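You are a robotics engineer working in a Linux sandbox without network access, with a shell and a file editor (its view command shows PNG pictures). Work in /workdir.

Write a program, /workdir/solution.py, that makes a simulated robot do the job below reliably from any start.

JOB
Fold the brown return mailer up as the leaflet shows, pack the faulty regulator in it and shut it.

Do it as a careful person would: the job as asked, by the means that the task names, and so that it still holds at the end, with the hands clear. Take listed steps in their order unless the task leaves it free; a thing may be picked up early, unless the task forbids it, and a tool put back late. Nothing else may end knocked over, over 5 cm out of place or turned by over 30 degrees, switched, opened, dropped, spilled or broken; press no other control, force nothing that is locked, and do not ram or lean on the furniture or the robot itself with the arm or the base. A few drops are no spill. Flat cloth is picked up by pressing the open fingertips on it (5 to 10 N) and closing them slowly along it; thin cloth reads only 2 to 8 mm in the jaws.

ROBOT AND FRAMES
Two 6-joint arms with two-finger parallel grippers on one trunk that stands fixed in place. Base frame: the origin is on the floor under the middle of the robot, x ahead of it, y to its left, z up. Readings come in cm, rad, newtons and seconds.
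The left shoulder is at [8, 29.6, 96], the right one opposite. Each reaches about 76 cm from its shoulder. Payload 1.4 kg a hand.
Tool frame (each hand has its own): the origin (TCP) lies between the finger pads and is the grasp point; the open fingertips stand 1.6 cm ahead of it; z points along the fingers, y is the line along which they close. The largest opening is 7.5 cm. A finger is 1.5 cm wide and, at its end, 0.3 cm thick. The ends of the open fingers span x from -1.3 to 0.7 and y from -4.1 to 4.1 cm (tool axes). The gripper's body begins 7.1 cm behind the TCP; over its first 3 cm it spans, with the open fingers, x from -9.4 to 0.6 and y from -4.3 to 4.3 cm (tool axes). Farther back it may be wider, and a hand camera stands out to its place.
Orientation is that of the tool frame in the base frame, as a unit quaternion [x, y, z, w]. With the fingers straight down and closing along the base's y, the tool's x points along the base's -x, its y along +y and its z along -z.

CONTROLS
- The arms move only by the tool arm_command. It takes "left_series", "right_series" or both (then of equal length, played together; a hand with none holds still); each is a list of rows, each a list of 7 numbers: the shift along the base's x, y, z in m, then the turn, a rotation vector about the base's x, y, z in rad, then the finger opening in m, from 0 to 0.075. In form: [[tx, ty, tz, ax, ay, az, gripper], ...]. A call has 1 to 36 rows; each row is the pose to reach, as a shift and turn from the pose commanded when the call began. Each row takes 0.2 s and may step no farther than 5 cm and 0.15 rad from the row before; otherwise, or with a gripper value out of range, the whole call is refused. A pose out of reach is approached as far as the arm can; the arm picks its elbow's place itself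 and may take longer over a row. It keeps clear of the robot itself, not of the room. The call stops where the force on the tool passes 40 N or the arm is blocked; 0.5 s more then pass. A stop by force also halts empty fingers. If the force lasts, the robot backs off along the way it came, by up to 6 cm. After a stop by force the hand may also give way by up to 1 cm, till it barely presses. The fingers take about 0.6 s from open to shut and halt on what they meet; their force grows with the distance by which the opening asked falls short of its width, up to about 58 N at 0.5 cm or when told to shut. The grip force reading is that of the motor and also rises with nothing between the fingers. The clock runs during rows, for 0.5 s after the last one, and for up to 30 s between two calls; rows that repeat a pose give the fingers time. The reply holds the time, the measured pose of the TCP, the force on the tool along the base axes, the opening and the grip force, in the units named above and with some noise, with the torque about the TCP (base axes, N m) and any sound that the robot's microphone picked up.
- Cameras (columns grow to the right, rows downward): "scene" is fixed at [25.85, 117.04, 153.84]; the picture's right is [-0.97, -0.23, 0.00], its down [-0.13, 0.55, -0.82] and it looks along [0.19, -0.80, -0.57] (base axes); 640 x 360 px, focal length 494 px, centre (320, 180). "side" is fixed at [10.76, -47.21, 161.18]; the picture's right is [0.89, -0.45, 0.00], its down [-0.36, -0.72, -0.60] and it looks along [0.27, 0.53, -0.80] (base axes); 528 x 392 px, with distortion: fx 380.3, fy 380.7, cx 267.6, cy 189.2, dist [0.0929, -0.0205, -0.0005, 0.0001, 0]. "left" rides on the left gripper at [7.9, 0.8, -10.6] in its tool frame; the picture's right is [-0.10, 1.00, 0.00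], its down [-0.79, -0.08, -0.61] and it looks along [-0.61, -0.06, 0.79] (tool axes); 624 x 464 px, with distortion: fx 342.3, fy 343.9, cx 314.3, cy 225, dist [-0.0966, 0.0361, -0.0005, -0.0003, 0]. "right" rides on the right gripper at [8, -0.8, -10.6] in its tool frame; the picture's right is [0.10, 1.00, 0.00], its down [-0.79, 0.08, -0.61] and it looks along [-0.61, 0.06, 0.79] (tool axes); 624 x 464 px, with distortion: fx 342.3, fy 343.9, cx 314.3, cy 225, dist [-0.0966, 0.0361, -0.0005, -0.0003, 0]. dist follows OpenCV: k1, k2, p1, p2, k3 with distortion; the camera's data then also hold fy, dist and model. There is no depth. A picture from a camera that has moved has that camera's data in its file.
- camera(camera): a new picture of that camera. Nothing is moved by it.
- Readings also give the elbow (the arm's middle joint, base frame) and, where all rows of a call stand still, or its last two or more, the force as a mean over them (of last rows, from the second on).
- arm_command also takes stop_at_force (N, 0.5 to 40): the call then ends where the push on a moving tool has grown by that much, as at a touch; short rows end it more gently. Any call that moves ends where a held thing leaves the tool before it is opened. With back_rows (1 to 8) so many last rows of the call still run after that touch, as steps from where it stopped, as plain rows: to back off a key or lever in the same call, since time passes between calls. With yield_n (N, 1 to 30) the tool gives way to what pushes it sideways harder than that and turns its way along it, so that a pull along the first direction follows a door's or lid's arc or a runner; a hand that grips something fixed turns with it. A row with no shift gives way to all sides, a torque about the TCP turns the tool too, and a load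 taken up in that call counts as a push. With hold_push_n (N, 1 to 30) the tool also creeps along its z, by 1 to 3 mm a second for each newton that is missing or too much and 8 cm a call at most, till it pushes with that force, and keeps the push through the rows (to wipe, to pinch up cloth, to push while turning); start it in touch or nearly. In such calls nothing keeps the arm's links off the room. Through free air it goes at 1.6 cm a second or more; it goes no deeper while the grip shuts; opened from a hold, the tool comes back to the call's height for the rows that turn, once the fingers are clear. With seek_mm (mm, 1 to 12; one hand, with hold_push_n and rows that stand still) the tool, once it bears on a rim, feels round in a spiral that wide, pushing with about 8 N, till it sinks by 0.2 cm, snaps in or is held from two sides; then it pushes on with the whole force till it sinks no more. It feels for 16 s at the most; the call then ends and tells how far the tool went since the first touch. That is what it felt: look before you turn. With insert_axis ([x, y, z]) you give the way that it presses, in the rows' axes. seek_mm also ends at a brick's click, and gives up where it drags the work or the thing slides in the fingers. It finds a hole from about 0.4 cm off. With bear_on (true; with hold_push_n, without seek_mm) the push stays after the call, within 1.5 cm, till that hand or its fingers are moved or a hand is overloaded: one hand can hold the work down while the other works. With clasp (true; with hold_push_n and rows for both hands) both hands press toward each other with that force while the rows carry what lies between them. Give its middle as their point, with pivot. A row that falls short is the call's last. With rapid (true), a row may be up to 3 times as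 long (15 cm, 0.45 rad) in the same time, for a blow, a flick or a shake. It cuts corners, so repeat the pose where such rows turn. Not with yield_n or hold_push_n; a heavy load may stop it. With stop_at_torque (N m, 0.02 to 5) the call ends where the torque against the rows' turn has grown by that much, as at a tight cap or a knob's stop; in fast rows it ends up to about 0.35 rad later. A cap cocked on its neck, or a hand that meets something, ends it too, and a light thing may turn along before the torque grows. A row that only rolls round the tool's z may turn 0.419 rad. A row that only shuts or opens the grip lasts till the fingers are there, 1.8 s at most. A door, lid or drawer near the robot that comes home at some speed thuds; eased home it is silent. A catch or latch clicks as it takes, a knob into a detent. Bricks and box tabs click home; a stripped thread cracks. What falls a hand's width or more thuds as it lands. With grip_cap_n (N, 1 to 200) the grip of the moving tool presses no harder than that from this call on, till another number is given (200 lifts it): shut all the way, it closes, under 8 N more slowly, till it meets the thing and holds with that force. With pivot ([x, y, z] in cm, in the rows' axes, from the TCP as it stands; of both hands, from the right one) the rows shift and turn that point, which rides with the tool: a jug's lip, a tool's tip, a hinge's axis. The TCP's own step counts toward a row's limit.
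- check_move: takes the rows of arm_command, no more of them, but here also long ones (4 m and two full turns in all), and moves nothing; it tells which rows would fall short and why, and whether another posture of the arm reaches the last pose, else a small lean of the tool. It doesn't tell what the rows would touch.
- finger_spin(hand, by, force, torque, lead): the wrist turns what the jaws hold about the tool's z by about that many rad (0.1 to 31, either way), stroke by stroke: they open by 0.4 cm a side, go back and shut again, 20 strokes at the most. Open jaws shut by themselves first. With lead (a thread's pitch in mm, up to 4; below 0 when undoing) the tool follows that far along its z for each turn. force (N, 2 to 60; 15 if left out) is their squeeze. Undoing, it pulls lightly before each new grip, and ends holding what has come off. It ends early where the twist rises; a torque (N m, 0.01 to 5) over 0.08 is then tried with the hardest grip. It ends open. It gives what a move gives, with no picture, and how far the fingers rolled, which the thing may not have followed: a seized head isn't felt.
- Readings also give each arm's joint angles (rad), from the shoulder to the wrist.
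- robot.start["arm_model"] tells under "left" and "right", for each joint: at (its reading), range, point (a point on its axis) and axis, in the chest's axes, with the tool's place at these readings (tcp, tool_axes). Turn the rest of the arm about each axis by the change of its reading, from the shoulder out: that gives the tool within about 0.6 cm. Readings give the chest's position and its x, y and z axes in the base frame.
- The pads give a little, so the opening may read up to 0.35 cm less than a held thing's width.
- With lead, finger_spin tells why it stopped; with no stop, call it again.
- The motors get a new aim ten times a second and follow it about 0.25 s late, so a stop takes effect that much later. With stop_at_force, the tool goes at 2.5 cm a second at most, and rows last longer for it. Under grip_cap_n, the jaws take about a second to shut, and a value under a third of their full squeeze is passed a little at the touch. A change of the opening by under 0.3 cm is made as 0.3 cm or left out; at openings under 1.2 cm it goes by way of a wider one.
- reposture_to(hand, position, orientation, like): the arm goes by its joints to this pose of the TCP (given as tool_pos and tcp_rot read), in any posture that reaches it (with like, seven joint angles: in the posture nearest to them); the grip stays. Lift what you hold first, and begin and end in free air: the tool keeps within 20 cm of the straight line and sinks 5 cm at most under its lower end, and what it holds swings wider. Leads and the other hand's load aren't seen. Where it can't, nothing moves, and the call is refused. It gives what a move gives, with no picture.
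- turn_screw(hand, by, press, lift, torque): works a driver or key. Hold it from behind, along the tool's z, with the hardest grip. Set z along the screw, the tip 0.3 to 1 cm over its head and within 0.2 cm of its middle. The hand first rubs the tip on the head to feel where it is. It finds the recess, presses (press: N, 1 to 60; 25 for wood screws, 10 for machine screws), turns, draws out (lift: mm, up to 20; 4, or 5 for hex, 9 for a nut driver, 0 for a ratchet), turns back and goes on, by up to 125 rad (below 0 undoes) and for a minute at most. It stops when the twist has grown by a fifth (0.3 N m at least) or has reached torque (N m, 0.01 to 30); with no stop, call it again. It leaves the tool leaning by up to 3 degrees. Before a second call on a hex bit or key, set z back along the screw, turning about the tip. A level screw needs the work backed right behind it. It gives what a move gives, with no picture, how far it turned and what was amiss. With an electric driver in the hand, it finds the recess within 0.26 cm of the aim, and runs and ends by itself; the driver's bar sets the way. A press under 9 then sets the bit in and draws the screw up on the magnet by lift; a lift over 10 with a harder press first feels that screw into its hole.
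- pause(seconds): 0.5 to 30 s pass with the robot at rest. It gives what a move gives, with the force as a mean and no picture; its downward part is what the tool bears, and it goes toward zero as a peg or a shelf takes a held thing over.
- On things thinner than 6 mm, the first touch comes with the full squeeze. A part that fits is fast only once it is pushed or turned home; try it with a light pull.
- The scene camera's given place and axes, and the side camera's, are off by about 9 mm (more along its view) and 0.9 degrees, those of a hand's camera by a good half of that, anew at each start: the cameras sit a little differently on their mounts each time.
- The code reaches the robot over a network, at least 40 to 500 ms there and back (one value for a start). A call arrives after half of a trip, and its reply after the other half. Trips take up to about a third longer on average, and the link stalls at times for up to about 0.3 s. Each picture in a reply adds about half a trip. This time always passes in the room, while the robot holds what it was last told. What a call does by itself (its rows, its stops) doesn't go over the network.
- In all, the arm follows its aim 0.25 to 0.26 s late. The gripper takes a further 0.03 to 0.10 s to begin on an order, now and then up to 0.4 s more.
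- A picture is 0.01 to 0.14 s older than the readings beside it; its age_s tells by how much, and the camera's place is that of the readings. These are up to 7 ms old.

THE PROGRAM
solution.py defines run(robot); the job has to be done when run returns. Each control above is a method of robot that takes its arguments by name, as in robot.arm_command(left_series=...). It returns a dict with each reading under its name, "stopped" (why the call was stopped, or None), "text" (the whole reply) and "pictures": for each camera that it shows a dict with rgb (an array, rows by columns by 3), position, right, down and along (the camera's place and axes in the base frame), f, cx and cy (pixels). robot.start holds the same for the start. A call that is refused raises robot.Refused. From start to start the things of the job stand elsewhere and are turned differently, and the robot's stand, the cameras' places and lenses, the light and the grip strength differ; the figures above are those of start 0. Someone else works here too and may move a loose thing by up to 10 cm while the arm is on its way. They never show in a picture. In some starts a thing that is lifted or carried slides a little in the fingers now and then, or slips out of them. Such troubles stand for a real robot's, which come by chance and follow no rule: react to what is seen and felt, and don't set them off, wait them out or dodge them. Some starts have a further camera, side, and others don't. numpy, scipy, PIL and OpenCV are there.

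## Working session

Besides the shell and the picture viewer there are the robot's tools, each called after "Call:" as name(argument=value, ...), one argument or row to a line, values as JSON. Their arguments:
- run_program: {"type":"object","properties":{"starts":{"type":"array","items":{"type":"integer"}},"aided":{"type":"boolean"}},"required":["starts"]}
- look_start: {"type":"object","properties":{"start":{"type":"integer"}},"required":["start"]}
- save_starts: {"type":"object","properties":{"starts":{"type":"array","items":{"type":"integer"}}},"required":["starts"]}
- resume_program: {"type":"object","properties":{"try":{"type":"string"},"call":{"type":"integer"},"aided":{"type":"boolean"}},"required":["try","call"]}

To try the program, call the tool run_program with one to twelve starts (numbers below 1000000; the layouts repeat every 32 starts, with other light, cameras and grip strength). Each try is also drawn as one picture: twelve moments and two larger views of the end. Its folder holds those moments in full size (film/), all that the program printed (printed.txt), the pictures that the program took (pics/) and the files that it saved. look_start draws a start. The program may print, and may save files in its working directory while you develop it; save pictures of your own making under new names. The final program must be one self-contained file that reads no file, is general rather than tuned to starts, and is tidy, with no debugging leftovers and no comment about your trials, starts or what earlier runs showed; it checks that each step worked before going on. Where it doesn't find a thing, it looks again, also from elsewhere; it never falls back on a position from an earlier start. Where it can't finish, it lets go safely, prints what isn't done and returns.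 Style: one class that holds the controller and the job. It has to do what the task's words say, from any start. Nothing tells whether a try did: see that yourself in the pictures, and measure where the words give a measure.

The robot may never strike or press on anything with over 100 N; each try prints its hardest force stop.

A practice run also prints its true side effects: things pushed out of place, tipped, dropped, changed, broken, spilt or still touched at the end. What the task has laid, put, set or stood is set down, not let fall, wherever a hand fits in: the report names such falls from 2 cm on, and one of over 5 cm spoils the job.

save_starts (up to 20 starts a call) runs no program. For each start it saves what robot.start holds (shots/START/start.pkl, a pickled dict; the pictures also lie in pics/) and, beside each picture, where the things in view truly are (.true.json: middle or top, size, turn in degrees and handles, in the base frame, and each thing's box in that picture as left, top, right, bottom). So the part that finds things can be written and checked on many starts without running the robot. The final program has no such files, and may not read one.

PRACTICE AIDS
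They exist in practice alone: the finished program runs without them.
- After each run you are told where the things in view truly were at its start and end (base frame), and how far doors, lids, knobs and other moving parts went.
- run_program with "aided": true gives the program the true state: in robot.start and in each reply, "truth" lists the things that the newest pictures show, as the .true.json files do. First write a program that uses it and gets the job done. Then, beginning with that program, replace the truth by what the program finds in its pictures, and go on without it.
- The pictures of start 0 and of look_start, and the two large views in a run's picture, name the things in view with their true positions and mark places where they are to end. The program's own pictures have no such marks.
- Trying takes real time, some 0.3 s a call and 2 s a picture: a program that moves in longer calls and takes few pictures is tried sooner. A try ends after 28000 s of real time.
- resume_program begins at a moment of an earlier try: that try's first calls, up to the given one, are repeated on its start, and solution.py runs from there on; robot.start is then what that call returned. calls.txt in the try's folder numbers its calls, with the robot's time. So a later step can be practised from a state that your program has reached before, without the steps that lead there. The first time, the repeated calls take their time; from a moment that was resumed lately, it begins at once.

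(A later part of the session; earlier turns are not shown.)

Call:
run_program(
  starts=[157,158,159,160,161,162,163,164,165],
  aided=false,
)

```text
start 157: the program ran to its end; ended at 1342 s after 516 calls; force stops 0; side effects: none; picture: runs/127_start157/film.png
truly, at the start (base frame, cm): brown return mailer middle [39.6, 9.9, 74.1], turned -59.0 degrees; faulty regulator middle [42.8, -28.1, 76.0], turned -89.0 degrees; brown return mailer inside top [39.9, 10.1, 74.3], turned -59.0 degrees; brown return mailer left outer wall middle [33.4, 20.1, 74.1], turned to -0.0 degrees (shut 90.0, open 0.0); brown return mailer left wall top middle [31.8, 22.7, 74.1], turned to 0.0 degrees (shut 90.0, open 0.0); brown return mailer left back ear middle [40.6, 23.9, 74.1], turned to 0.0 degrees (shut 90.0, open 0.0); brown return mailer left front ear middle [26.6, 15.4, 74.1], turned to -0.0 degrees (shut 90.0, open 0.0); brown return mailer left inner wall middle [30.3, 25.2, 74.1], turned to 0.0 degrees (shut 90.0, open 0.0); brown return mailer back wall middle [46.7, 14.2, 74.1], turned to -0.0 degrees (shut 90.0, open 0.0); brown return mailer front wall middle [32.5, 5.6, 74.1], turned to 0.0 degrees (shut 90.0, open 0.0); regulator tray middle [42.8, -27.7, 74.7], turned -89.0 degrees; brown return mailer right front ear middle [38.5, -4.2, 74.1], turned to -0.0 degrees (shut 90.0, open 0.0); brown return mailer left lid wing middle [48.5, 27.1, 74.1], turned to 0.0 degrees (shut 90.0, open 0.0); brown return mailer lid middle [53.6, 18.4, 74.1], turned to -0.0 degrees (shut 90.0, open 0.0); brown return mailer right inner wall middle [48.9, -5.5, 74.1], turned to 0.0 degrees (shut 90.0, open 0.0); brown return mailer right wall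 top middle [47.3, -3.0, 74.1], turned to 0.0 degrees (shut 90.0, open 0.0)
truly, at the end (base frame, cm): brown return mailer middle [38.8, 9.2, 74.1], turned -93.0 degrees; faulty regulator middle [39.0, 8.3, 75.9], turned -93.0 degrees; brown return mailer inside top [39.2, 9.1, 74.3], turned -93.0 degrees; regulator tray middle [42.8, -27.7, 74.7], turned -89.0 degrees; brown return mailer left wall top middle [39.3, 18.2, 79.4], turned to 90.7 degrees (shut 90.0, open 0.0); brown return mailer left front ear middle [36.1, 18.3, 76.7], turned to 89.5 degrees (shut 90.0, open 0.0); brown return mailer left outer wall middle [39.3, 18.5, 76.8], turned to 89.5 degrees (shut 90.0, open 0.0); brown return mailer left inner wall middle [39.3, 17.8, 76.8], turned to 88.5 degrees (shut 90.0, open 0.0); brown return mailer left lid wing middle [39.2, 17.2, 77.3], turned to 92.9 degrees (shut 90.0, open 0.0); brown return mailer left back ear middle [42.4, 18.0, 76.6], turned to 89.5 degrees (shut 90.0, open 0.0); brown return mailer front wall middle [33.1, 9.4, 76.8], turned to 89.1 degrees (shut 90.0, open 0.0); brown return mailer lid middle [38.8, 9.2, 79.2], turned to 91.0 degrees (shut 90.0, open 0.0); brown return mailer tuck flap middle [33.4, 9.4, 76.7], turned to 88.5 degrees (shut 90.0, open 0.0)
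truly, parts that move: brown return mailer left outer wall turns from 90 (shut) to 0 (open) degrees: -0 at the start, -0 to 90.5 on the way, 89.5 at the end; brown return mailer left wall top turns from 90 (shut) to 0 (open) degrees: 0 at the start, 0 to 99.1 on the way, 90.7 at the end; brown return mailer left back ear turns from 90 (shut) to 0 (open) degrees: 0 at the start, -64.4 to 147.1 on the way, 89.5 at the end; brown return mailer left front ear turns from 90 (shut) to 0 (open) degrees: -0 at the start, -0 to 164.6 on the way, 89.5 at the end; brown return mailer left inner wall turns from 90 (shut) to 0 (open) degrees: 0 at the start, 0 to 111.1 on the way, 88.5 at the end; brown return mailer back wall turns from 90 (shut) to 0 (open) degrees: -0 at the start, -0 to 156.4 on the way, 91.4 at the end; brown return mailer front wall turns from 90 (shut) to 0 (open) degrees: 0 at the start, 0 to 91.4 on the way, 89.1 at the end; brown return mailer right front ear turns from 90 (shut) to 0 (open) degrees: -0 at the start, -0 to 157.7 on the way, 89.5 at the end
The regulator is packed and the mailer is shut.

start 158: the program ran to its end; ended at 1433 s after 535 calls; force stops 0; side effects: none; picture: runs/127_start158/film.png
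truly, at the start (base frame, cm): brown return mailer middle [49.3, 27.9, 74.1], turned -58.0 degrees; faulty regulator middle [56.7, -11.7, 76.0], turned -88.0 degrees; brown return mailer inside top [49.6, 28.1, 74.3], turned -58.0 degrees; brown return mailer left front ear middle [36.3, 33.3, 74.1], turned to -0.0 degrees (shut 90.0, open 0.0); brown return mailer front wall middle [42.2, 23.5, 74.1], turned to 0.0 degrees (shut 90.0, open 0.0); brown return mailer left outer wall middle [42.9, 38.1, 74.1], turned to -0.0 degrees (shut 90.0, open 0.0); brown return mailer left wall top middle [41.4, 40.6, 74.1], turned to 0.0 degrees (shut 90.0, open 0.0); brown return mailer left inner wall middle [39.8, 43.1, 74.1], turned to 0.0 degrees (shut 90.0, open 0.0); brown return mailer left back ear middle [50.2, 41.9, 74.1], turned to 0.0 degrees (shut 90.0, open 0.0); brown return mailer right front ear middle [48.4, 13.8, 74.1], turned to -0.0 degrees (shut 90.0, open 0.0); brown return mailer back wall middle [56.3, 32.3, 74.1], turned to -0.0 degrees (shut 90.0, open 0.0); brown return mailer right outer wall middle [55.6, 17.7, 74.1], turned to -0.0 degrees (shut 90.0, open 0.0); brown return mailer left lid wing middle [58.0, 45.2, 74.1], turned to 0.0 degrees (shut 90.0, open 0.0); brown return mailer right wall top middle [57.2, 15.1, 74.1], turned to 0.0 degrees (shut 90.0, open 0.0); brown return mailer right back ear middle [62.2, 22.5, 74.1], turned to 0.0 degrees (shut 90.0, open 0.0); brown return mailer lid middle [63.2, 36.6, 74.1], turned to -0.0 degrees (shut 90.0, open 0.0)
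truly, at the end (base frame, cm): brown return mailer middle [40.6, 11.6, 74.1], turned -89.0 degrees; faulty regulator middle [40.7, 10.7, 75.9], turned -89.0 degrees; brown return mailer left wall top middle [40.4, 20.6, 79.4], turned to 91.1 degrees (shut 90.0, open 0.0); brown return mailer left front ear middle [37.2, 20.5, 76.7], turned to 89.5 degrees (shut 90.0, open 0.0); brown return mailer left outer wall middle [40.4, 20.9, 76.8], turned to 89.5 degrees (shut 90.0, open 0.0); brown return mailer left inner wall middle [40.4, 20.2, 76.8], turned to 88.1 degrees (shut 90.0, open 0.0); brown return mailer left lid wing middle [40.4, 19.8, 77.3], turned to 88.8 degrees (shut 90.0, open 0.0); brown return mailer left back ear middle [43.5, 20.6, 76.6], turned to 89.5 degrees (shut 90.0, open 0.0); brown return mailer lid middle [40.6, 11.6, 79.2], turned to 91.0 degrees (shut 90.0, open 0.0); brown return mailer front wall middle [34.9, 11.4, 76.8], turned to 89.1 degrees (shut 90.0, open 0.0); brown return mailer tuck flap middle [35.2, 11.4, 76.7], turned to 88.5 degrees (shut 90.0, open 0.0); brown return mailer back wall middle [46.2, 11.7, 76.8], turned to 91.4 degrees (shut 90.0, open 0.0)
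truly, parts that move: brown return mailer left front ear turns from 90 (shut) to 0 (open) degrees: -0 at the start, -0 to 167.3 on the way, 89.5 at the end; brown return mailer front wall turns from 90 (shut) to 0 (open) degrees: 0 at the start, 0 to 99.9 on the way, 89.1 at the end; brown return mailer left outer wall turns from 90 (shut) to 0 (open) degrees: -0 at the start, -0.1 to 90.5 on the way, 89.5 at the end; brown return mailer left wall top turns from 90 (shut) to 0 (open) degrees: 0 at the start, 0 to 99.1 on the way, 91.1 at the end; brown return mailer left inner wall turns from 90 (shut) to 0 (open) degrees: 0 at the start, 0 to 111.8 on the way, 88.1 at the end; brown return mailer left back ear turns from 90 (shut) to 0 (open) degrees: 0 at the start, -50.2 to 146.7 on the way, 89.5 at the end; brown return mailer right front ear turns from 90 (shut) to 0 (open) degrees: -0 at the start, -0 to 153.3 on the way, 89.5 at the end; brown return mailer back wall turns from 90 (shut) to 0 (open) degrees: -0 at the start, -0 to 152.2 on the way, 91.4 at the end
The regulator is packed and the mailer is shut.

start 159: the program ran to its end; ended at 1238 s after 418 calls; force stops 0; side effects: none; picture: runs/127_start159/film.png
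truly, at the start (base frame, cm): brown return mailer middle [46.9, 12.7, 74.1], turned -75.0 degrees; faulty regulator middle [40.1, -25.2, 76.0], turned 173.0 degrees; brown return mailer inside top [47.3, 12.8, 74.3], turned -75.0 degrees; brown return mailer left front ear middle [36.0, 21.6, 74.1], turned to -0.0 degrees (shut 90.0, open 0.0); brown return mailer front wall middle [39.0, 10.5, 74.1], turned to 0.0 degrees (shut 90.0, open 0.0); brown return mailer left outer wall middle [43.7, 24.3, 74.1], turned to -0.0 degrees (shut 90.0, open 0.0); brown return mailer left wall top middle [42.9, 27.2, 74.1], turned to 0.0 degrees (shut 90.0, open 0.0); brown return mailer right front ear middle [42.1, -0.5, 74.1], turned to -0.0 degrees (shut 90.0, open 0.0); brown return mailer left inner wall middle [42.2, 30.0, 74.1], turned to 0.0 degrees (shut 90.0, open 0.0); regulator tray middle [40.5, -25.3, 74.7], turned 173.0 degrees; brown return mailer left back ear middle [51.8, 26.0, 74.1], turned to 0.0 degrees (shut 90.0, open 0.0); brown return mailer back wall middle [55.0, 14.9, 74.1], turned to -0.0 degrees (shut 90.0, open 0.0); brown return mailer right inner wall middle [51.7, -4.5, 74.1], turned to 0.0 degrees (shut 90.0, open 0.0); brown return mailer right wall top middle [50.9, -1.7, 74.1], turned to 0.0 degrees (shut 90.0, open 0.0); brown return mailer right outer wall middle [50.1, 1.2, 74.1], turned to -0.0 degrees (shut 90.0, open 0.0); brown return mailer right back ear middle [57.9, 3.9, 74.1], turned to 0.0 degrees (shut 90.0, open 0.0)
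truly, at the end (base frame, cm): brown return mailer middle [40.5, 11.4, 74.1], turned -87.0 degrees; faulty regulator middle [40.9, 10.8, 75.9], turned -87.0 degrees; brown return mailer inside top [40.9, 11.5, 74.3], turned -87.0 degrees; regulator tray middle [40.5, -25.3, 74.7], turned 173.0 degrees; brown return mailer left wall top middle [40.0, 20.5, 79.5], turned to 89.5 degrees (shut 90.0, open 0.0); brown return mailer left front ear middle [36.8, 20.3, 76.7], turned to 89.5 degrees (shut 90.0, open 0.0); brown return mailer left outer wall middle [40.0, 20.8, 76.8], turned to 89.5 degrees (shut 90.0, open 0.0); brown return mailer left inner wall middle [40.1, 20.1, 76.9], turned to 89.7 degrees (shut 90.0, open 0.0); brown return mailer left lid wing middle [40.1, 19.6, 77.3], turned to 92.1 degrees (shut 90.0, open 0.0); brown return mailer left back ear middle [43.2, 20.6, 76.6], turned to 89.5 degrees (shut 90.0, open 0.0); brown return mailer lid middle [40.6, 11.4, 79.2], turned to 91.0 degrees (shut 90.0, open 0.0); brown return mailer front wall middle [34.9, 11.1, 76.8], turned to 89.1 degrees (shut 90.0, open 0.0); brown return mailer tuck flap middle [35.2, 11.1, 76.7], turned to 88.5 degrees (shut 90.0, open 0.0); brown return mailer back wall middle [46.1, 11.8, 76.8], turned to 91.4 degrees (shut 90.0, open 0.0)
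truly, parts that move: brown return mailer left front ear turns from 90 (shut) to 0 (open) degrees: -0 at the start, -0 to 164 on the way, 89.5 at the end; brown return mailer front wall turns from 90 (shut) to 0 (open) degrees: 0 at the start, 0 to 92.2 on the way, 89.1 at the end; brown return mailer left outer wall turns from 90 (shut) to 0 (open) degrees: -0 at the start, -0 to 90.5 on the way, 89.5 at the end; brown return mailer left wall top turns from 90 (shut) to 0 (open) degrees: 0 at the start, 0 to 98.6 on the way, 89.5 at the end; brown return mailer right front ear turns from 90 (shut) to 0 (open) degrees: -0 at the start, -0 to 150.5 on the way, 89.5 at the end; brown return mailer left inner wall turns from 90 (shut) to 0 (open) degrees: 0 at the start, 0 to 110.6 on the way, 89.7 at the end; brown return mailer left back ear turns from 90 (shut) to 0 (open) degrees: 0 at the start, -61.8 to 146.4 on the way, 89.5 at the end; brown return mailer back wall turns from 90 (shut) to 0 (open) degrees: -0 at the start, -0.1 to 155.6 on the way, 91.4 at the end
The regulator is packed and the mailer is shut.

start 160: the program ran to its end; ended at 993 s after 370 calls; force stops 0; side effects: none; picture: runs/127_start160/film.png
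truly, at the start (base frame, cm): brown return mailer middle [43.1, 24.0, 74.1], turned 34.0 degrees; faulty regulator middle [49.6, -11.9, 76.0], turned -152.0 degrees; brown return mailer inside top [42.8, 24.4, 74.3], turned 34.0 degrees; brown return mailer left back ear middle [29.0, 24.3, 74.1], turned to 0.0 degrees (shut 90.0, open 0.0); brown return mailer left lid wing middle [25.4, 32.0, 74.1], turned to 0.0 degrees (shut 90.0, open 0.0); brown return mailer left outer wall middle [33.1, 17.3, 74.1], turned to -0.0 degrees (shut 90.0, open 0.0); brown return mailer back wall middle [38.4, 30.9, 74.1], turned to -0.0 degrees (shut 90.0, open 0.0); brown return mailer left wall top middle [30.7, 15.6, 74.1], turned to 0.0 degrees (shut 90.0, open 0.0); brown return mailer left inner wall middle [28.2, 13.9, 74.1], turned to 0.0 degrees (shut 90.0, open 0.0); brown return mailer lid middle [33.8, 37.6, 74.1], turned to -0.0 degrees (shut 90.0, open 0.0); brown return mailer left front ear middle [38.2, 10.8, 74.1], turned to -0.0 degrees (shut 90.0, open 0.0); brown return mailer tuck flap middle [29.4, 44.0, 74.1], turned to -0.0 degrees (shut 90.0, open 0.0); brown return mailer front wall middle [47.7, 17.2, 74.1], turned to 0.0 degrees (shut 90.0, open 0.0); brown return mailer right back ear middle [47.9, 37.2, 74.1], turned to 0.0 degrees (shut 90.0, open 0.0); brown return mailer right lid wing middle [42.1, 43.4, 74.1], turned to 0.0 degrees (shut 90.0, open 0.0); brown return mailer right outer wall middle [53.0, 30.8, 74.1], turned to -0.0 degrees (shut 90.0, open 0.0)
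truly, at the end (base frame, cm): brown return mailer middle [41.1, 9.8, 74.1], turned -91.0 degrees; faulty regulator middle [41.9, 9.1, 75.9], turned -90.0 degrees; brown return mailer inside top [41.5, 9.8, 74.3], turned -91.0 degrees; brown return mailer left wall top middle [41.2, 18.8, 79.4], turned to 92.7 degrees (shut 90.0, open 0.0); brown return mailer left front ear middle [38.0, 18.8, 76.7], turned to 89.5 degrees (shut 90.0, open 0.0); brown return mailer left outer wall middle [41.2, 19.1, 76.8], turned to 89.5 degrees (shut 90.0, open 0.0); brown return mailer left inner wall middle [41.2, 18.4, 76.8], turned to 86.5 degrees (shut 90.0, open 0.0); brown return mailer left lid wing middle [41.2, 17.8, 77.3], turned to 94.2 degrees (shut 90.0, open 0.0); brown return mailer left back ear middle [44.3, 18.7, 76.6], turned to 89.5 degrees (shut 90.0, open 0.0); brown return mailer front wall middle [35.4, 9.8, 76.8], turned to 89.1 degrees (shut 90.0, open 0.0); brown return mailer tuck flap middle [35.7, 9.8, 76.7], turned to 88.5 degrees (shut 90.0, open 0.0); brown return mailer lid middle [41.1, 9.8, 79.2], turned to 91.0 degrees (shut 90.0, open 0.0); regulator tray middle [49.9, -11.7, 74.7], turned -152.0 degrees; brown return mailer back wall middle [46.6, 9.7, 76.8], turned to 91.4 degrees (shut 90.0, open 0.0)
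truly, parts that move: brown return mailer left back ear turns from 90 (shut) to 0 (open) degrees: 0 at the start, -40.3 to 151 on the way, 89.5 at the end; brown return mailer left lid wing turns from 90 (shut) to 0 (open) degrees: 0 at the start, 0 to 158.9 on the way, 94.2 at the end; brown return mailer left outer wall turns from 90 (shut) to 0 (open) degrees: -0 at the start, -0 to 90.5 on the way, 89.5 at the end; brown return mailer back wall turns from 90 (shut) to 0 (open) degrees: -0 at the start, -0 to 149.6 on the way, 91.4 at the end; brown return mailer left wall top turns from 90 (shut) to 0 (open) degrees: 0 at the start, 0 to 99 on the way, 92.7 at the end; brown return mailer left inner wall turns from 90 (shut) to 0 (open) degrees: 0 at the start, 0 to 105.4 on the way, 86.5 at the end; brown return mailer lid turns from 90 (shut) to 0 (open) degrees: -0 at the start, -6.4 to 91.1 on the way, 91 at the end; brown return mailer left front ear turns from 90 (shut) to 0 (open) degrees: -0 at the start, -0 to 167.3 on the way, 89.5 at the end
The regulator is packed and the mailer is shut.

start 161: the program ran to its end; ended at 1054 s after 409 calls; force stops 0; side effects: none; picture: runs/127_start161/film.png
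truly, at the start (base frame, cm): brown return mailer middle [46.9, 2.6, 74.1], turned -99.0 degrees; faulty regulator middle [52.4, -25.3, 76.0], turned 57.0 degrees; brown return mailer inside top [47.3, 2.6, 74.3], turned -99.0 degrees; brown return mailer left front ear middle [40.6, 15.2, 74.1], turned to -0.0 degrees (shut 90.0, open 0.0); brown return mailer front wall middle [38.7, 3.9, 74.1], turned to 0.0 degrees (shut 90.0, open 0.0); brown return mailer left outer wall middle [48.8, 14.5, 74.1], turned to -0.0 degrees (shut 90.0, open 0.0); brown return mailer left wall top middle [49.3, 17.4, 74.1], turned to 0.0 degrees (shut 90.0, open 0.0); brown return mailer left inner wall middle [49.7, 20.3, 74.1], turned to 0.0 degrees (shut 90.0, open 0.0); brown return mailer right front ear middle [37.0, -7.4, 74.1], turned to -0.0 degrees (shut 90.0, open 0.0); brown return mailer right outer wall middle [45.0, -9.2, 74.1], turned to -0.0 degrees (shut 90.0, open 0.0); brown return mailer left back ear middle [56.8, 12.7, 74.1], turned to 0.0 degrees (shut 90.0, open 0.0); brown return mailer back wall middle [55.1, 1.3, 74.1], turned to -0.0 degrees (shut 90.0, open 0.0); brown return mailer right wall top middle [44.6, -12.2, 74.1], turned to 0.0 degrees (shut 90.0, open 0.0); brown return mailer right inner wall middle [44.1, -15.1, 74.1], turned to 0.0 degrees (shut 90.0, open 0.0); brown return mailer right back ear middle [53.2, -10.0, 74.1], turned to 0.0 degrees (shut 90.0, open 0.0); brown return mailer left lid wing middle [64.9, 10.0, 74.1], turned to 0.0 degrees (shut 90.0, open 0.0)
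truly, at the end (base frame, cm): brown return mailer middle [42.8, 11.4, 74.1], turned -90.0 degrees; faulty regulator middle [43.0, 11.5, 75.9], turned 90.0 degrees; brown return mailer inside top [43.2, 11.4, 74.3], turned -90.0 degrees; brown return mailer left wall top middle [42.7, 20.4, 79.5], turned to 89.9 degrees (shut 90.0, open 0.0); brown return mailer left front ear middle [39.5, 20.4, 76.7], turned to 89.5 degrees (shut 90.0, open 0.0); brown return mailer left outer wall middle [42.7, 20.8, 76.8], turned to 89.5 degrees (shut 90.0, open 0.0); regulator tray middle [52.2, -25.6, 74.7], turned 57.0 degrees; brown return mailer left inner wall middle [42.7, 20.0, 76.8], turned to 89.3 degrees (shut 90.0, open 0.0); brown return mailer left lid wing middle [42.7, 19.6, 77.3], turned to 88.8 degrees (shut 90.0, open 0.0); brown return mailer left back ear middle [45.8, 20.4, 76.6], turned to 89.5 degrees (shut 90.0, open 0.0); brown return mailer front wall middle [37.1, 11.4, 76.8], turned to 89.1 degrees (shut 90.0, open 0.0); brown return mailer tuck flap middle [37.4, 11.4, 76.7], turned to 88.5 degrees (shut 90.0, open 0.0); brown return mailer lid middle [42.8, 11.4, 79.2], turned to 91.1 degrees (shut 90.0, open 0.0)
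truly, parts that move: brown return mailer left front ear turns from 90 (shut) to 0 (open) degrees: -0 at the start, -0 to 161.7 on the way, 89.5 at the end; brown return mailer front wall turns from 90 (shut) to 0 (open) degrees: 0 at the start, 0 to 101.5 on the way, 89.1 at the end; brown return mailer left outer wall turns from 90 (shut) to 0 (open) degrees: -0 at the start, -0.1 to 90.5 on the way, 89.5 at the end; brown return mailer left wall top turns from 90 (shut) to 0 (open) degrees: 0 at the start, 0 to 98.2 on the way, 89.9 at the end; brown return mailer left inner wall turns from 90 (shut) to 0 (open) degrees: 0 at the start, 0 to 110.8 on the way, 89.3 at the end; brown return mailer right front ear turns from 90 (shut) to 0 (open) degrees: -0 at the start, -0 to 152.9 on the way, 89.5 at the end; brown return mailer right outer wall turns from 90 (shut) to 0 (open) degrees: -0 at the start, -0 to 90.5 on the way, 89.5 at the end; brown return mailer left back ear turns from 90 (shut) to 0 (open) degrees: 0 at the start, -43.8 to 145.5 on the way, 89.5 at the end
The regulator is packed and the mailer is shut.

start 162: the program ran to its end; ended at 1057 s after 395 calls; force stops 0; side effects: none; picture: runs/127_start162/film.png
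truly, at the start (base frame, cm): brown return mailer middle [40.7, 15.7, 74.1], turned -67.0 degrees; faulty regulator middle [46.0, -15.9, 76.0], turned 87.0 degrees; brown return mailer inside top [41.1, 15.8, 74.3], turned -67.0 degrees; brown return mailer left front ear middle [28.7, 22.9, 74.1], turned to -0.0 degrees (shut 90.0, open 0.0); brown return mailer left outer wall middle [36.0, 26.7, 74.1], turned to -0.0 degrees (shut 90.0, open 0.0); brown return mailer left wall top middle [34.8, 29.4, 74.1], turned to 0.0 degrees (shut 90.0, open 0.0); brown return mailer left inner wall middle [33.6, 32.1, 74.1], turned to 0.0 degrees (shut 90.0, open 0.0); brown return mailer front wall middle [33.1, 12.4, 74.1], turned to 0.0 degrees (shut 90.0, open 0.0); brown return mailer left back ear middle [43.7, 29.4, 74.1], turned to 0.0 degrees (shut 90.0, open 0.0); brown return mailer back wall middle [48.4, 18.9, 74.1], turned to -0.0 degrees (shut 90.0, open 0.0); brown return mailer left lid wing middle [51.9, 31.5, 74.1], turned to 0.0 degrees (shut 90.0, open 0.0); brown return mailer right front ear middle [37.8, 1.9, 74.1], turned to -0.0 degrees (shut 90.0, open 0.0); brown return mailer right outer wall middle [45.5, 4.6, 74.1], turned to -0.0 degrees (shut 90.0, open 0.0); brown return mailer lid middle [55.8, 22.2, 74.1], turned to -0.0 degrees (shut 90.0, open 0.0); brown return mailer right back ear middle [52.8, 8.4, 74.1], turned to 0.0 degrees (shut 90.0, open 0.0); brown return mailer right wall top middle [46.7, 1.9, 74.1], turned to 0.0 degrees (shut 90.0, open 0.0)
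truly, at the end (base frame, cm): brown return mailer middle [39.4, 12.4, 74.1], turned -86.0 degrees; brown return mailer inside top [39.8, 12.4, 74.3], turned -86.0 degrees; brown return mailer left wall top middle [38.7, 21.4, 79.4], turned to 92.0 degrees (shut 90.0, open 0.0); brown return mailer left front ear middle [35.5, 21.1, 76.7], turned to 89.5 degrees (shut 90.0, open 0.0); brown return mailer left outer wall middle [38.7, 21.7, 76.8], turned to 89.5 degrees (shut 90.0, open 0.0); brown return mailer left inner wall middle [38.8, 21.0, 76.8], turned to 87.2 degrees (shut 90.0, open 0.0); brown return mailer left lid wing middle [38.8, 20.5, 77.3], turned to 90.8 degrees (shut 90.0, open 0.0); brown return mailer left back ear middle [41.8, 21.6, 76.6], turned to 89.5 degrees (shut 90.0, open 0.0); regulator tray middle [46.0, -16.3, 74.7], turned 87.0 degrees; brown return mailer lid middle [39.4, 12.4, 79.2], turned to 91.0 degrees (shut 90.0, open 0.0); brown return mailer front wall middle [33.7, 12.0, 76.8], turned to 89.1 degrees (shut 90.0, open 0.0); brown return mailer tuck flap middle [34.0, 12.0, 76.7], turned to 88.5 degrees (shut 90.0, open 0.0); brown return mailer back wall middle [44.9, 12.7, 76.8], turned to 91.4 degrees (shut 90.0, open 0.0)
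truly, parts that move: brown return mailer left front ear turns from 90 (shut) to 0 (open) degrees: -0 at the start, -0 to 163.4 on the way, 89.5 at the end; brown return mailer left outer wall turns from 90 (shut) to 0 (open) degrees: -0 at the start, -0 to 90.5 on the way, 89.5 at the end; brown return mailer left wall top turns from 90 (shut) to 0 (open) degrees: 0 at the start, 0 to 98.3 on the way, 92 at the end; brown return mailer left inner wall turns from 90 (shut) to 0 (open) degrees: 0 at the start, 0 to 111.4 on the way, 87.2 at the end; brown return mailer front wall turns from 90 (shut) to 0 (open) degrees: 0 at the start, 0 to 94.9 on the way, 89.1 at the end; brown return mailer left back ear turns from 90 (shut) to 0 (open) degrees: 0 at the start, -44.3 to 146.7 on the way, 89.5 at the end; brown return mailer back wall turns from 90 (shut) to 0 (open) degrees: -0 at the start, -0 to 150.6 on the way, 91.4 at the end; brown return mailer left lid wing turns from 90 (shut) to 0 (open) degrees: 0 at the start, 0 to 152.6 on the way, 90.8 at the end
The regulator is packed and the mailer is shut.

start 163: the program ran to its end; ended at 1368 s after 523 calls; force stops 0; side effects: none; picture: runs/127_start163/film.png
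truly, at the start (base frame, cm): brown return mailer middle [47.6, 12.7, 74.1], turned -100.0 degrees; faulty regulator middle [58.3, -19.7, 76.0], turned 89.0 degrees; brown return mailer inside top [48.0, 12.6, 74.3], turned -100.0 degrees; brown return mailer front wall middle [39.5, 14.1, 74.1], turned to 0.0 degrees (shut 90.0, open 0.0); brown return mailer right front ear middle [37.6, 2.8, 74.1], turned to -0.0 degrees (shut 90.0, open 0.0); brown return mailer left front ear middle [41.6, 25.4, 74.1], turned to -0.0 degrees (shut 90.0, open 0.0); brown return mailer right outer wall middle [45.6, 0.8, 74.1], turned to -0.0 degrees (shut 90.0, open 0.0); brown return mailer left outer wall middle [49.7, 24.5, 74.1], turned to -0.0 degrees (shut 90.0, open 0.0); brown return mailer right wall top middle [45.1, -2.1, 74.1], turned to 0.0 degrees (shut 90.0, open 0.0); brown return mailer left wall top middle [50.2, 27.4, 74.1], turned to 0.0 degrees (shut 90.0, open 0.0); brown return mailer right inner wall middle [44.6, -5.0, 74.1], turned to 0.0 degrees (shut 90.0, open 0.0); brown return mailer left inner wall middle [50.7, 30.3, 74.1], turned to 0.0 degrees (shut 90.0, open 0.0); brown return mailer back wall middle [55.8, 11.2, 74.1], turned to -0.0 degrees (shut 90.0, open 0.0); brown return mailer right back ear middle [53.7, 0.0, 74.1], turned to 0.0 degrees (shut 90.0, open 0.0); brown return mailer left back ear middle [57.7, 22.6, 74.1], turned to 0.0 degrees (shut 90.0, open 0.0); brown return mailer lid middle [63.9, 9.8, 74.1], turned to -0.0 degrees (shut 90.0, open 0.0)
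truly, at the end (base frame, cm): brown return mailer middle [39.9, 10.4, 74.1], turned -89.0 degrees; faulty regulator middle [40.3, 10.5, 75.9], turned 94.0 degrees; brown return mailer inside top [40.3, 10.4, 74.3], turned -89.0 degrees; brown return mailer left wall top middle [39.8, 19.4, 79.4], turned to 92.4 degrees (shut 90.0, open 0.0); brown return mailer left front ear middle [36.6, 19.3, 76.7], turned to 89.5 degrees (shut 90.0, open 0.0); brown return mailer left outer wall middle [39.8, 19.7, 76.8], turned to 89.5 degrees (shut 90.0, open 0.0); brown return mailer left inner wall middle [39.8, 19.0, 76.8], turned to 86.8 degrees (shut 90.0, open 0.0); brown return mailer left lid wing middle [39.8, 18.6, 77.3], turned to 90.3 degrees (shut 90.0, open 0.0); brown return mailer left back ear middle [42.9, 19.4, 76.6], turned to 89.5 degrees (shut 90.0, open 0.0); brown return mailer lid middle [39.9, 10.4, 79.2], turned to 91.0 degrees (shut 90.0, open 0.0); brown return mailer front wall middle [34.2, 10.3, 76.8], turned to 89.1 degrees (shut 90.0, open 0.0); brown return mailer tuck flap middle [34.5, 10.3, 76.7], turned to 88.5 degrees (shut 90.0, open 0.0); regulator tray middle [58.3, -20.1, 74.7], turned 89.0 degrees; brown return mailer back wall middle [45.5, 10.4, 76.8], turned to 91.4 degrees (shut 90.0, open 0.0)
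truly, parts that move: brown return mailer front wall turns from 90 (shut) to 0 (open) degrees: 0 at the start, 0 to 95.3 on the way, 89.1 at the end; brown return mailer right front ear turns from 90 (shut) to 0 (open) degrees: -0 at the start, -0 to 161.2 on the way, 89.5 at the end; brown return mailer left front ear turns from 90 (shut) to 0 (open) degrees: -0 at the start, -0.1 to 162.4 on the way, 89.5 at the end; brown return mailer right outer wall turns from 90 (shut) to 0 (open) degrees: -0 at the start, -0 to 90.4 on the way, 89.5 at the end; brown return mailer left outer wall turns from 90 (shut) to 0 (open) degrees: -0 at the start, -0.2 to 90.5 on the way, 89.5 at the end; brown return mailer right wall top turns from 90 (shut) to 0 (open) degrees: 0 at the start, -0.1 to 98.2 on the way, 92.4 at the end; brown return mailer left wall top turns from 90 (shut) to 0 (open) degrees: 0 at the start, 0 to 98.2 on the way, 92.4 at the end; brown return mailer right inner wall turns from 90 (shut) to 0 (open) degrees: 0 at the start, 0 to 106.4 on the way, 86.8 at the end
The regulator is packed and the mailer is shut.

start 164: the program ran to its end; ended at 1271 s after 485 calls; force stops 0; side effects: none; picture: runs/127_start164/film.png
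truly, at the start (base frame, cm): brown return mailer middle [41.2, 6.1, 74.1], turned 28.0 degrees; faulty regulator middle [38.2, -22.0, 76.0], turned -94.0 degrees; brown return mailer inside top [41.0, 6.4, 74.3], turned 28.0 degrees; brown return mailer left back ear middle [27.3, 8.0, 74.1], turned to 0.0 degrees (shut 90.0, open 0.0); regulator tray middle [38.2, -21.6, 74.7], turned -94.0 degrees; brown return mailer back wall middle [37.3, 13.4, 74.1], turned to -0.0 degrees (shut 90.0, open 0.0); brown return mailer left lid wing middle [24.5, 16.0, 74.1], turned to 0.0 degrees (shut 90.0, open 0.0); brown return mailer left outer wall middle [30.6, 0.5, 74.1], turned to -0.0 degrees (shut 90.0, open 0.0); brown return mailer left front ear middle [34.9, -6.5, 74.1], turned to -0.0 degrees (shut 90.0, open 0.0); brown return mailer lid middle [33.5, 20.6, 74.1], turned to -0.0 degrees (shut 90.0, open 0.0); brown return mailer left wall top middle [28.0, -0.9, 74.1], turned to 0.0 degrees (shut 90.0, open 0.0); brown return mailer left inner wall middle [25.4, -2.3, 74.1], turned to 0.0 degrees (shut 90.0, open 0.0); brown return mailer front wall middle [45.1, -1.2, 74.1], turned to 0.0 degrees (shut 90.0, open 0.0); brown return mailer tuck flap middle [29.9, 27.5, 74.1], turned to -0.0 degrees (shut 90.0, open 0.0); brown return mailer right back ear middle [47.5, 18.7, 74.1], turned to 0.0 degrees (shut 90.0, open 0.0); brown return mailer right lid wing middle [42.4, 25.5, 74.1], turned to 0.0 degrees (shut 90.0, open 0.0)
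truly, at the end (base frame, cm): brown return mailer middle [39.2, 11.8, 74.1], turned -90.0 degrees; faulty regulator middle [39.6, 11.4, 75.9], turned -86.0 degrees; brown return mailer inside top [39.6, 11.8, 74.3], turned -90.0 degrees; regulator tray middle [38.2, -21.6, 74.7], turned -94.0 degrees; brown return mailer left wall top middle [39.2, 20.8, 79.4], turned to 92.4 degrees (shut 90.0, open 0.0); brown return mailer left front ear middle [36.0, 20.8, 76.7], turned to 89.5 degrees (shut 90.0, open 0.0); brown return mailer left outer wall middle [39.2, 21.1, 76.8], turned to 89.5 degrees (shut 90.0, open 0.0); brown return mailer left inner wall middle [39.2, 20.4, 76.8], turned to 86.8 degrees (shut 90.0, open 0.0); brown return mailer left lid wing middle [39.2, 19.9, 77.3], turned to 93.2 degrees (shut 90.0, open 0.0); brown return mailer left back ear middle [42.3, 20.8, 76.6], turned to 89.5 degrees (shut 90.0, open 0.0); brown return mailer lid middle [39.2, 11.8, 79.2], turned to 91.0 degrees (shut 90.0, open 0.0); brown return mailer front wall middle [33.5, 11.8, 76.8], turned to 89.1 degrees (shut 90.0, open 0.0); brown return mailer tuck flap middle [33.8, 11.8, 76.7], turned to 88.5 degrees (shut 90.0, open 0.0); brown return mailer back wall middle [44.8, 11.8, 76.8], turned to 91.4 degrees (shut 90.0, open 0.0)
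truly, parts that move: brown return mailer left back ear turns from 90 (shut) to 0 (open) degrees: 0 at the start, -48.8 to 150.1 on the way, 89.5 at the end; brown return mailer back wall turns from 90 (shut) to 0 (open) degrees: -0 at the start, -0 to 151.8 on the way, 91.4 at the end; brown return mailer left lid wing turns from 90 (shut) to 0 (open) degrees: 0 at the start, 0 to 156.5 on the way, 93.2 at the end; brown return mailer left outer wall turns from 90 (shut) to 0 (open) degrees: -0 at the start, -0 to 90.5 on the way, 89.5 at the end; brown return mailer left front ear turns from 90 (shut) to 0 (open) degrees: -0 at the start, -0 to 161.7 on the way, 89.5 at the end; brown return mailer lid turns from 90 (shut) to 0 (open) degrees: -0 at the start, -9.1 to 91.1 on the way, 91 at the end; brown return mailer left wall top turns from 90 (shut) to 0 (open) degrees: 0 at the start, 0 to 98.8 on the way, 92.4 at the end; brown return mailer left inner wall turns from 90 (shut) to 0 (open) degrees: 0 at the start, 0 to 104.1 on the way, 86.8 at the end
The regulator is packed and the mailer is shut.

start 165: the program ran to its end; ended at 984 s after 372 calls; force stops 0; side effects: none; picture: runs/127_start165/film.png
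truly, at the start (base frame, cm): brown return mailer middle [49.9, 13.5, 74.1], turned 62.0 degrees; faulty regulator middle [49.7, -15.7, 76.0], turned 0.0 degrees; brown return mailer inside top [49.5, 13.7, 74.3], turned 62.0 degrees; brown return mailer tuck flap middle [28.6, 25.0, 74.1], turned to -0.0 degrees (shut 90.0, open 0.0); brown return mailer right lid wing middle [40.1, 30.3, 74.1], turned to 0.0 degrees (shut 90.0, open 0.0); brown return mailer lid middle [35.4, 21.3, 74.1], turned to -0.0 degrees (shut 90.0, open 0.0); brown return mailer right back ear middle [48.1, 27.5, 74.1], turned to 0.0 degrees (shut 90.0, open 0.0); regulator tray middle [49.3, -15.7, 74.7], turned 0.0 degrees
truly, at the end (base frame, cm): brown return mailer middle [40.1, 11.1, 74.1], turned -90.0 degrees; faulty regulator middle [40.4, 11.2, 75.9], turned 92.0 degrees; brown return mailer inside top [40.5, 11.1, 74.3], turned -90.0 degrees; brown return mailer left wall top middle [40.1, 20.1, 79.4], turned to 91.0 degrees (shut 90.0, open 0.0); brown return mailer left front ear middle [36.9, 20.1, 76.7], turned to 89.5 degrees (shut 90.0, open 0.0); brown return mailer left outer wall middle [40.1, 20.5, 76.8], turned to 89.5 degrees (shut 90.0, open 0.0); brown return mailer left inner wall middle [40.1, 19.7, 76.8], turned to 88.2 degrees (shut 90.0, open 0.0); brown return mailer left lid wing middle [40.1, 19.2, 77.3], turned to 93.3 degrees (shut 90.0, open 0.0); brown return mailer left back ear middle [43.2, 20.1, 76.6], turned to 89.5 degrees (shut 90.0, open 0.0); regulator tray middle [49.3, -15.7, 74.7], turned 0.0 degrees; brown return mailer lid middle [40.2, 11.1, 79.2], turned to 91.0 degrees (shut 90.0, open 0.0); brown return mailer front wall middle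 [34.4, 11.1, 76.8], turned to 89.1 degrees (shut 90.0, open 0.0); brown return mailer tuck flap middle [34.7, 11.1, 76.7], turned to 88.5 degrees (shut 90.0, open 0.0); brown return mailer back wall middle [45.7, 11.1, 76.8], turned to 91.4 degrees (shut 90.0, open 0.0)
truly, parts that move: brown return mailer tuck flap turns from 90 (shut) to 0 (open) degrees: -0 at the start, -0 to 123.7 on the way, 88.5 at the end; brown return mailer right lid wing turns from 90 (shut) to 0 (open) degrees: 0 at the start, 0 to 157.8 on the way, 94 at the end; brown return mailer lid turns from 90 (shut) to 0 (open) degrees: -0 at the start, -9.7 to 91 on the way, 91 at the end; brown return mailer right back ear turns from 90 (shut) to 0 (open) degrees: 0 at the start, -52.9 to 152.3 on the way, 89.5 at the end; brown return mailer back wall turns from 90 (shut) to 0 (open) degrees: -0 at the start, -0.1 to 152.9 on the way, 91.4 at the end; brown return mailer left lid wing turns from 90 (shut) to 0 (open) degrees: 0 at the start, 0 to 156.7 on the way, 93.3 at the end; brown return mailer left back ear turns from 90 (shut) to 0 (open) degrees: 0 at the start, -52.9 to 147.4 on the way, 89.5 at the end; brown return mailer left outer wall turns from 90 (shut) to 0 (open) degrees: -0 at the start, -0 to 90.5 on the way, 89.5 at the end
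The regulator is packed and the mailer is shut.
```

Call:
run_program(
  starts=[166,167,168,169,170,171,172,173,174,175],
  aided=false,
)

```text
start 166: the program ran to its end; ended at 1116 s after 455 calls; force stops 0; side effects: none; picture: runs/128_start166/film.png
truly, at the start (base frame, cm): brown return mailer middle [41.0, 11.3, 74.1], turned -53.0 degrees; faulty regulator middle [44.3, -23.3, 76.0], turned 34.0 degrees; brown return mailer inside top [41.4, 11.6, 74.3], turned -53.0 degrees; regulator tray middle [43.9, -23.5, 74.7], turned 34.0 degrees; brown return mailer right front ear middle [41.5, -2.8, 74.1], turned to -0.0 degrees (shut 90.0, open 0.0); brown return mailer left front ear middle [27.6, 15.4, 74.1], turned to -0.0 degrees (shut 90.0, open 0.0); brown return mailer left outer wall middle [33.7, 20.8, 74.1], turned to -0.0 degrees (shut 90.0, open 0.0); brown return mailer left wall top middle [31.9, 23.2, 74.1], turned to 0.0 degrees (shut 90.0, open 0.0); brown return mailer left inner wall middle [30.1, 25.5, 74.1], turned to 0.0 degrees (shut 90.0, open 0.0); brown return mailer front wall middle [34.5, 6.3, 74.1], turned to 0.0 degrees (shut 90.0, open 0.0); brown return mailer right inner wall middle [51.9, -2.9, 74.1], turned to 0.0 degrees (shut 90.0, open 0.0); brown return mailer right wall top middle [50.2, -0.6, 74.1], turned to 0.0 degrees (shut 90.0, open 0.0); brown return mailer left back ear middle [40.6, 25.4, 74.1], turned to 0.0 degrees (shut 90.0, open 0.0); brown return mailer right outer wall middle [48.3, 1.8, 74.1], turned to -0.0 degrees (shut 90.0, open 0.0); brown return mailer back wall middle [47.6, 16.4, 74.1], turned to -0.0 degrees (shut 90.0, open 0.0); brown return mailer left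 lid wing middle [48.0, 29.4, 74.1], turned to 0.0 degrees (shut 90.0, open 0.0)
truly, at the end (base frame, cm): brown return mailer middle [43.4, 9.3, 74.2], turned -89.0 degrees; faulty regulator middle [44.3, -23.3, 76.0], turned 34.0 degrees; brown return mailer inside top [43.8, 9.3, 74.3], turned -89.0 degrees; brown return mailer left inner wall middle [43.0, 27.2, 74.2], turned to -0.0 degrees (shut 90.0, open 0.0); regulator tray middle [43.9, -23.5, 74.7], turned 34.0 degrees; brown return mailer left wall top middle [43.1, 24.2, 74.2], turned to 0.0 degrees (shut 90.0, open 0.0); brown return mailer left front ear middle [38.2, 17.9, 77.6], turned to 95.9 degrees (shut 90.0, open 0.0); brown return mailer left lid wing middle [49.4, 19.5, 85.0], turned to 0.3 degrees (shut 90.0, open 0.0); brown return mailer left outer wall middle [43.1, 21.2, 74.2], turned to 0.5 degrees (shut 90.0, open 0.0); brown return mailer left back ear middle [46.5, 18.4, 76.8], turned to 87.2 degrees (shut 90.0, open 0.0); brown return mailer tuck flap middle [49.3, 9.4, 92.6], turned to 18.4 degrees (shut 90.0, open 0.0); brown return mailer front wall middle [36.2, 9.1, 76.3], turned to 55.8 degrees (shut 90.0, open 0.0); brown return mailer lid middle [49.6, 9.4, 84.9], turned to 0.0 degrees (shut 90.0, open 0.0); brown return mailer right inner wall middle [43.7, -8.7, 74.2], turned to 0.1 degrees (shut 90.0, open 0.0)
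truly, parts that move: brown return mailer right front ear turns from 90 (shut) to 0 (open) degrees: -0 at the start, -0 to 155 on the way, 82.4 at the end; brown return mailer left front ear turns from 90 (shut) to 0 (open) degrees: -0 at the start, -0 to 162.5 on the way, 95.9 at the end; brown return mailer left outer wall turns from 90 (shut) to 0 (open) degrees: -0 at the start, -0 to 9.1 on the way, 0.5 at the end; brown return mailer left wall top turns from 90 (shut) to 0 (open) degrees: 0 at the start, 0 to 0 on the way, 0 at the end; brown return mailer left inner wall turns from 90 (shut) to 0 (open) degrees: 0 at the start, 0 to 0 on the way, -0 at the end; brown return mailer front wall turns from 90 (shut) to 0 (open) degrees: 0 at the start, 0 to 95.9 on the way, 55.8 at the end; brown return mailer right inner wall turns from 90 (shut) to 0 (open) degrees: 0 at the start, 0 to 0.1 on the way, 0.1 at the end; brown return mailer right wall top turns from 90 (shut) to 0 (open) degrees: 0 at the start, 0 to 0.2 on the way, 0.1 at the end
Not done: rolling in a side wall, and all that comes after it.

start 167: the program ran to its end; ended at 1096 s after 386 calls; force stops 0; side effects: none; picture: runs/128_start167/film.png
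truly, at the start (base frame, cm): brown return mailer middle [46.5, 20.9, 74.1], turned -17.0 degrees; faulty regulator middle [52.2, -13.7, 76.0], turned 155.0 degrees; brown return mailer inside top [46.7, 21.3, 74.3], turned -17.0 degrees; brown return mailer left wall top middle [32.2, 25.4, 74.1], turned to -0.0 degrees (shut 90.0, open 0.0); brown return mailer left outer wall middle [35.1, 24.5, 74.1], turned to -0.0 degrees (shut 90.0, open 0.0); brown return mailer left inner wall middle [29.4, 26.3, 74.1], turned to 0.0 degrees (shut 90.0, open 0.0); brown return mailer left front ear middle [33.2, 16.6, 74.1], turned to -0.0 degrees (shut 90.0, open 0.0); brown return mailer left back ear middle [38.1, 32.2, 74.1], turned to 0.0 degrees (shut 90.0, open 0.0); brown return mailer front wall middle [44.1, 13.0, 74.1], turned to 0.0 degrees (shut 90.0, open 0.0); brown return mailer back wall middle [49.0, 28.9, 74.1], turned to -0.0 degrees (shut 90.0, open 0.0); brown return mailer left lid wing middle [41.9, 39.8, 74.1], turned to 0.0 degrees (shut 90.0, open 0.0); brown return mailer lid middle [51.5, 36.6, 74.1], turned to -0.0 degrees (shut 90.0, open 0.0); brown return mailer right front ear middle [55.0, 9.7, 74.1], turned to -0.0 degrees (shut 90.0, open 0.0); brown return mailer right outer wall middle [58.0, 17.3, 74.1], turned to -0.0 degrees (shut 90.0, open 0.0); brown return mailer right back ear middle [59.9, 25.3, 74.1], turned to 0.0 degrees (shut 90.0, open 0.0); brown return mailer right wall top middle [60.8, 16.4, 74.1], turned to 0.0 degrees (shut 90.0, open 0.0)
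truly, at the end (base frame, cm): brown return mailer middle [39.9, 11.9, 74.1], turned -87.0 degrees; faulty regulator middle [40.3, 11.4, 75.9], turned -86.0 degrees; brown return mailer inside top [40.3, 11.9, 74.3], turned -87.0 degrees; brown return mailer left wall top middle [39.5, 20.9, 79.4], turned to 91.2 degrees (shut 90.0, open 0.0); brown return mailer left front ear middle [36.3, 20.8, 76.7], turned to 89.5 degrees (shut 90.0, open 0.0); brown return mailer left outer wall middle [39.5, 21.3, 76.8], turned to 89.5 degrees (shut 90.0, open 0.0); brown return mailer left inner wall middle [39.5, 20.5, 76.8], turned to 88.0 degrees (shut 90.0, open 0.0); brown return mailer left lid wing middle [39.5, 20.1, 77.3], turned to 89.2 degrees (shut 90.0, open 0.0); brown return mailer left back ear middle [42.6, 21.1, 76.6], turned to 89.5 degrees (shut 90.0, open 0.0); brown return mailer lid middle [40.0, 11.9, 79.2], turned to 91.0 degrees (shut 90.0, open 0.0); brown return mailer front wall middle [34.2, 11.6, 76.8], turned to 89.1 degrees (shut 90.0, open 0.0); brown return mailer tuck flap middle [34.5, 11.6, 76.7], turned to 88.5 degrees (shut 90.0, open 0.0); regulator tray middle [52.6, -13.9, 74.7], turned 155.0 degrees; brown return mailer back wall middle [45.5, 12.2, 76.8], turned to 91.4 degrees (shut 90.0, open 0.0)
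truly, parts that move: brown return mailer left wall top turns from 90 (shut) to 0 (open) degrees: -0 at the start, -0 to 98.2 on the way, 91.2 at the end; brown return mailer left outer wall turns from 90 (shut) to 0 (open) degrees: -0 at the start, -0 to 90.5 on the way, 89.5 at the end; brown return mailer left inner wall turns from 90 (shut) to 0 (open) degrees: 0 at the start, 0 to 110.8 on the way, 88 at the end; brown return mailer left front ear turns from 90 (shut) to 0 (open) degrees: -0 at the start, -0 to 162.9 on the way, 89.5 at the end; brown return mailer left back ear turns from 90 (shut) to 0 (open) degrees: 0 at the start, -57.2 to 149.5 on the way, 89.5 at the end; brown return mailer front wall turns from 90 (shut) to 0 (open) degrees: 0 at the start, 0 to 99.8 on the way, 89.1 at the end; brown return mailer back wall turns from 90 (shut) to 0 (open) degrees: -0 at the start, -0 to 154.2 on the way, 91.4 at the end; brown return mailer left lid wing turns from 90 (shut) to 0 (open) degrees: 0 at the start, 0 to 168.8 on the way, 89.2 at the end
The regulator is packed and the mailer is shut.

start 168: the program ran to its end; ended at 998 s after 384 calls; force stops 0; side effects: none; picture: runs/128_start168/film.png
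truly, at the start (base frame, cm): brown return mailer middle [53.7, 15.4, 74.1], turned 26.0 degrees; faulty regulator middle [60.4, -29.6, 76.0], turned -99.0 degrees; brown return mailer inside top [53.5, 15.8, 74.3], turned 26.0 degrees; brown return mailer left back ear middle [39.8, 17.7, 74.1], turned to 0.0 degrees (shut 90.0, open 0.0); brown return mailer left lid wing middle [37.3, 25.9, 74.1], turned to 0.0 degrees (shut 90.0, open 0.0); brown return mailer left wall top middle [40.2, 8.9, 74.1], turned to -0.0 degrees (shut 90.0, open 0.0); brown return mailer left inner wall middle [37.6, 7.6, 74.1], turned to -0.0 degrees (shut 90.0, open 0.0); brown return mailer left outer wall middle [42.9, 10.2, 74.1], turned to -0.0 degrees (shut 90.0, open 0.0); brown return mailer back wall middle [50.1, 22.9, 74.1], turned to -0.0 degrees (shut 90.0, open 0.0); brown return mailer lid middle [46.5, 30.2, 74.1], turned to -0.0 degrees (shut 90.0, open 0.0); brown return mailer left front ear middle [47.0, 3.1, 74.1], turned to -0.0 degrees (shut 90.0, open 0.0); brown return mailer tuck flap middle [43.1, 37.2, 74.1], turned to -0.0 degrees (shut 90.0, open 0.0); brown return mailer front wall middle [57.3, 8.0, 74.1], turned to 0.0 degrees (shut 90.0, open 0.0); brown return mailer right lid wing middle [55.5, 34.8, 74.1], turned to 0.0 degrees (shut 90.0, open 0.0); brown return mailer right back ear middle [60.4, 27.8, 74.1], turned to 0.0 degrees (shut 90.0, open 0.0); brown return mailer right outer wall middle [64.5, 20.7, 74.1], turned to -0.0 degrees (shut 90.0, open 0.0)
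truly, at the end (base frame, cm): brown return mailer middle [46.1, 11.8, 74.1], turned -92.0 degrees; faulty regulator middle [46.8, 11.4, 75.9], turned -91.0 degrees; brown return mailer inside top [46.5, 11.8, 74.3], turned -92.0 degrees; brown return mailer left front ear middle [43.2, 21.0, 76.7], turned to 89.5 degrees (shut 90.0, open 0.0); brown return mailer left wall top middle [46.4, 20.9, 79.4], turned to 92.3 degrees (shut 90.0, open 0.0); brown return mailer left outer wall middle [46.4, 21.2, 76.8], turned to 89.5 degrees (shut 90.0, open 0.0); brown return mailer left inner wall middle [46.4, 20.5, 76.8], turned to 87.0 degrees (shut 90.0, open 0.0); brown return mailer left lid wing middle [46.3, 19.9, 77.3], turned to 95.2 degrees (shut 90.0, open 0.0); brown return mailer left back ear middle [49.5, 20.8, 76.6], turned to 89.5 degrees (shut 90.0, open 0.0); regulator tray middle [60.5, -29.2, 74.7], turned -99.0 degrees; brown return mailer front wall middle [40.4, 12.0, 76.8], turned to 89.1 degrees (shut 90.0, open 0.0); brown return mailer tuck flap middle [40.7, 12.0, 76.7], turned to 88.5 degrees (shut 90.0, open 0.0); brown return mailer lid middle [46.1, 11.8, 79.2], turned to 91.0 degrees (shut 90.0, open 0.0)
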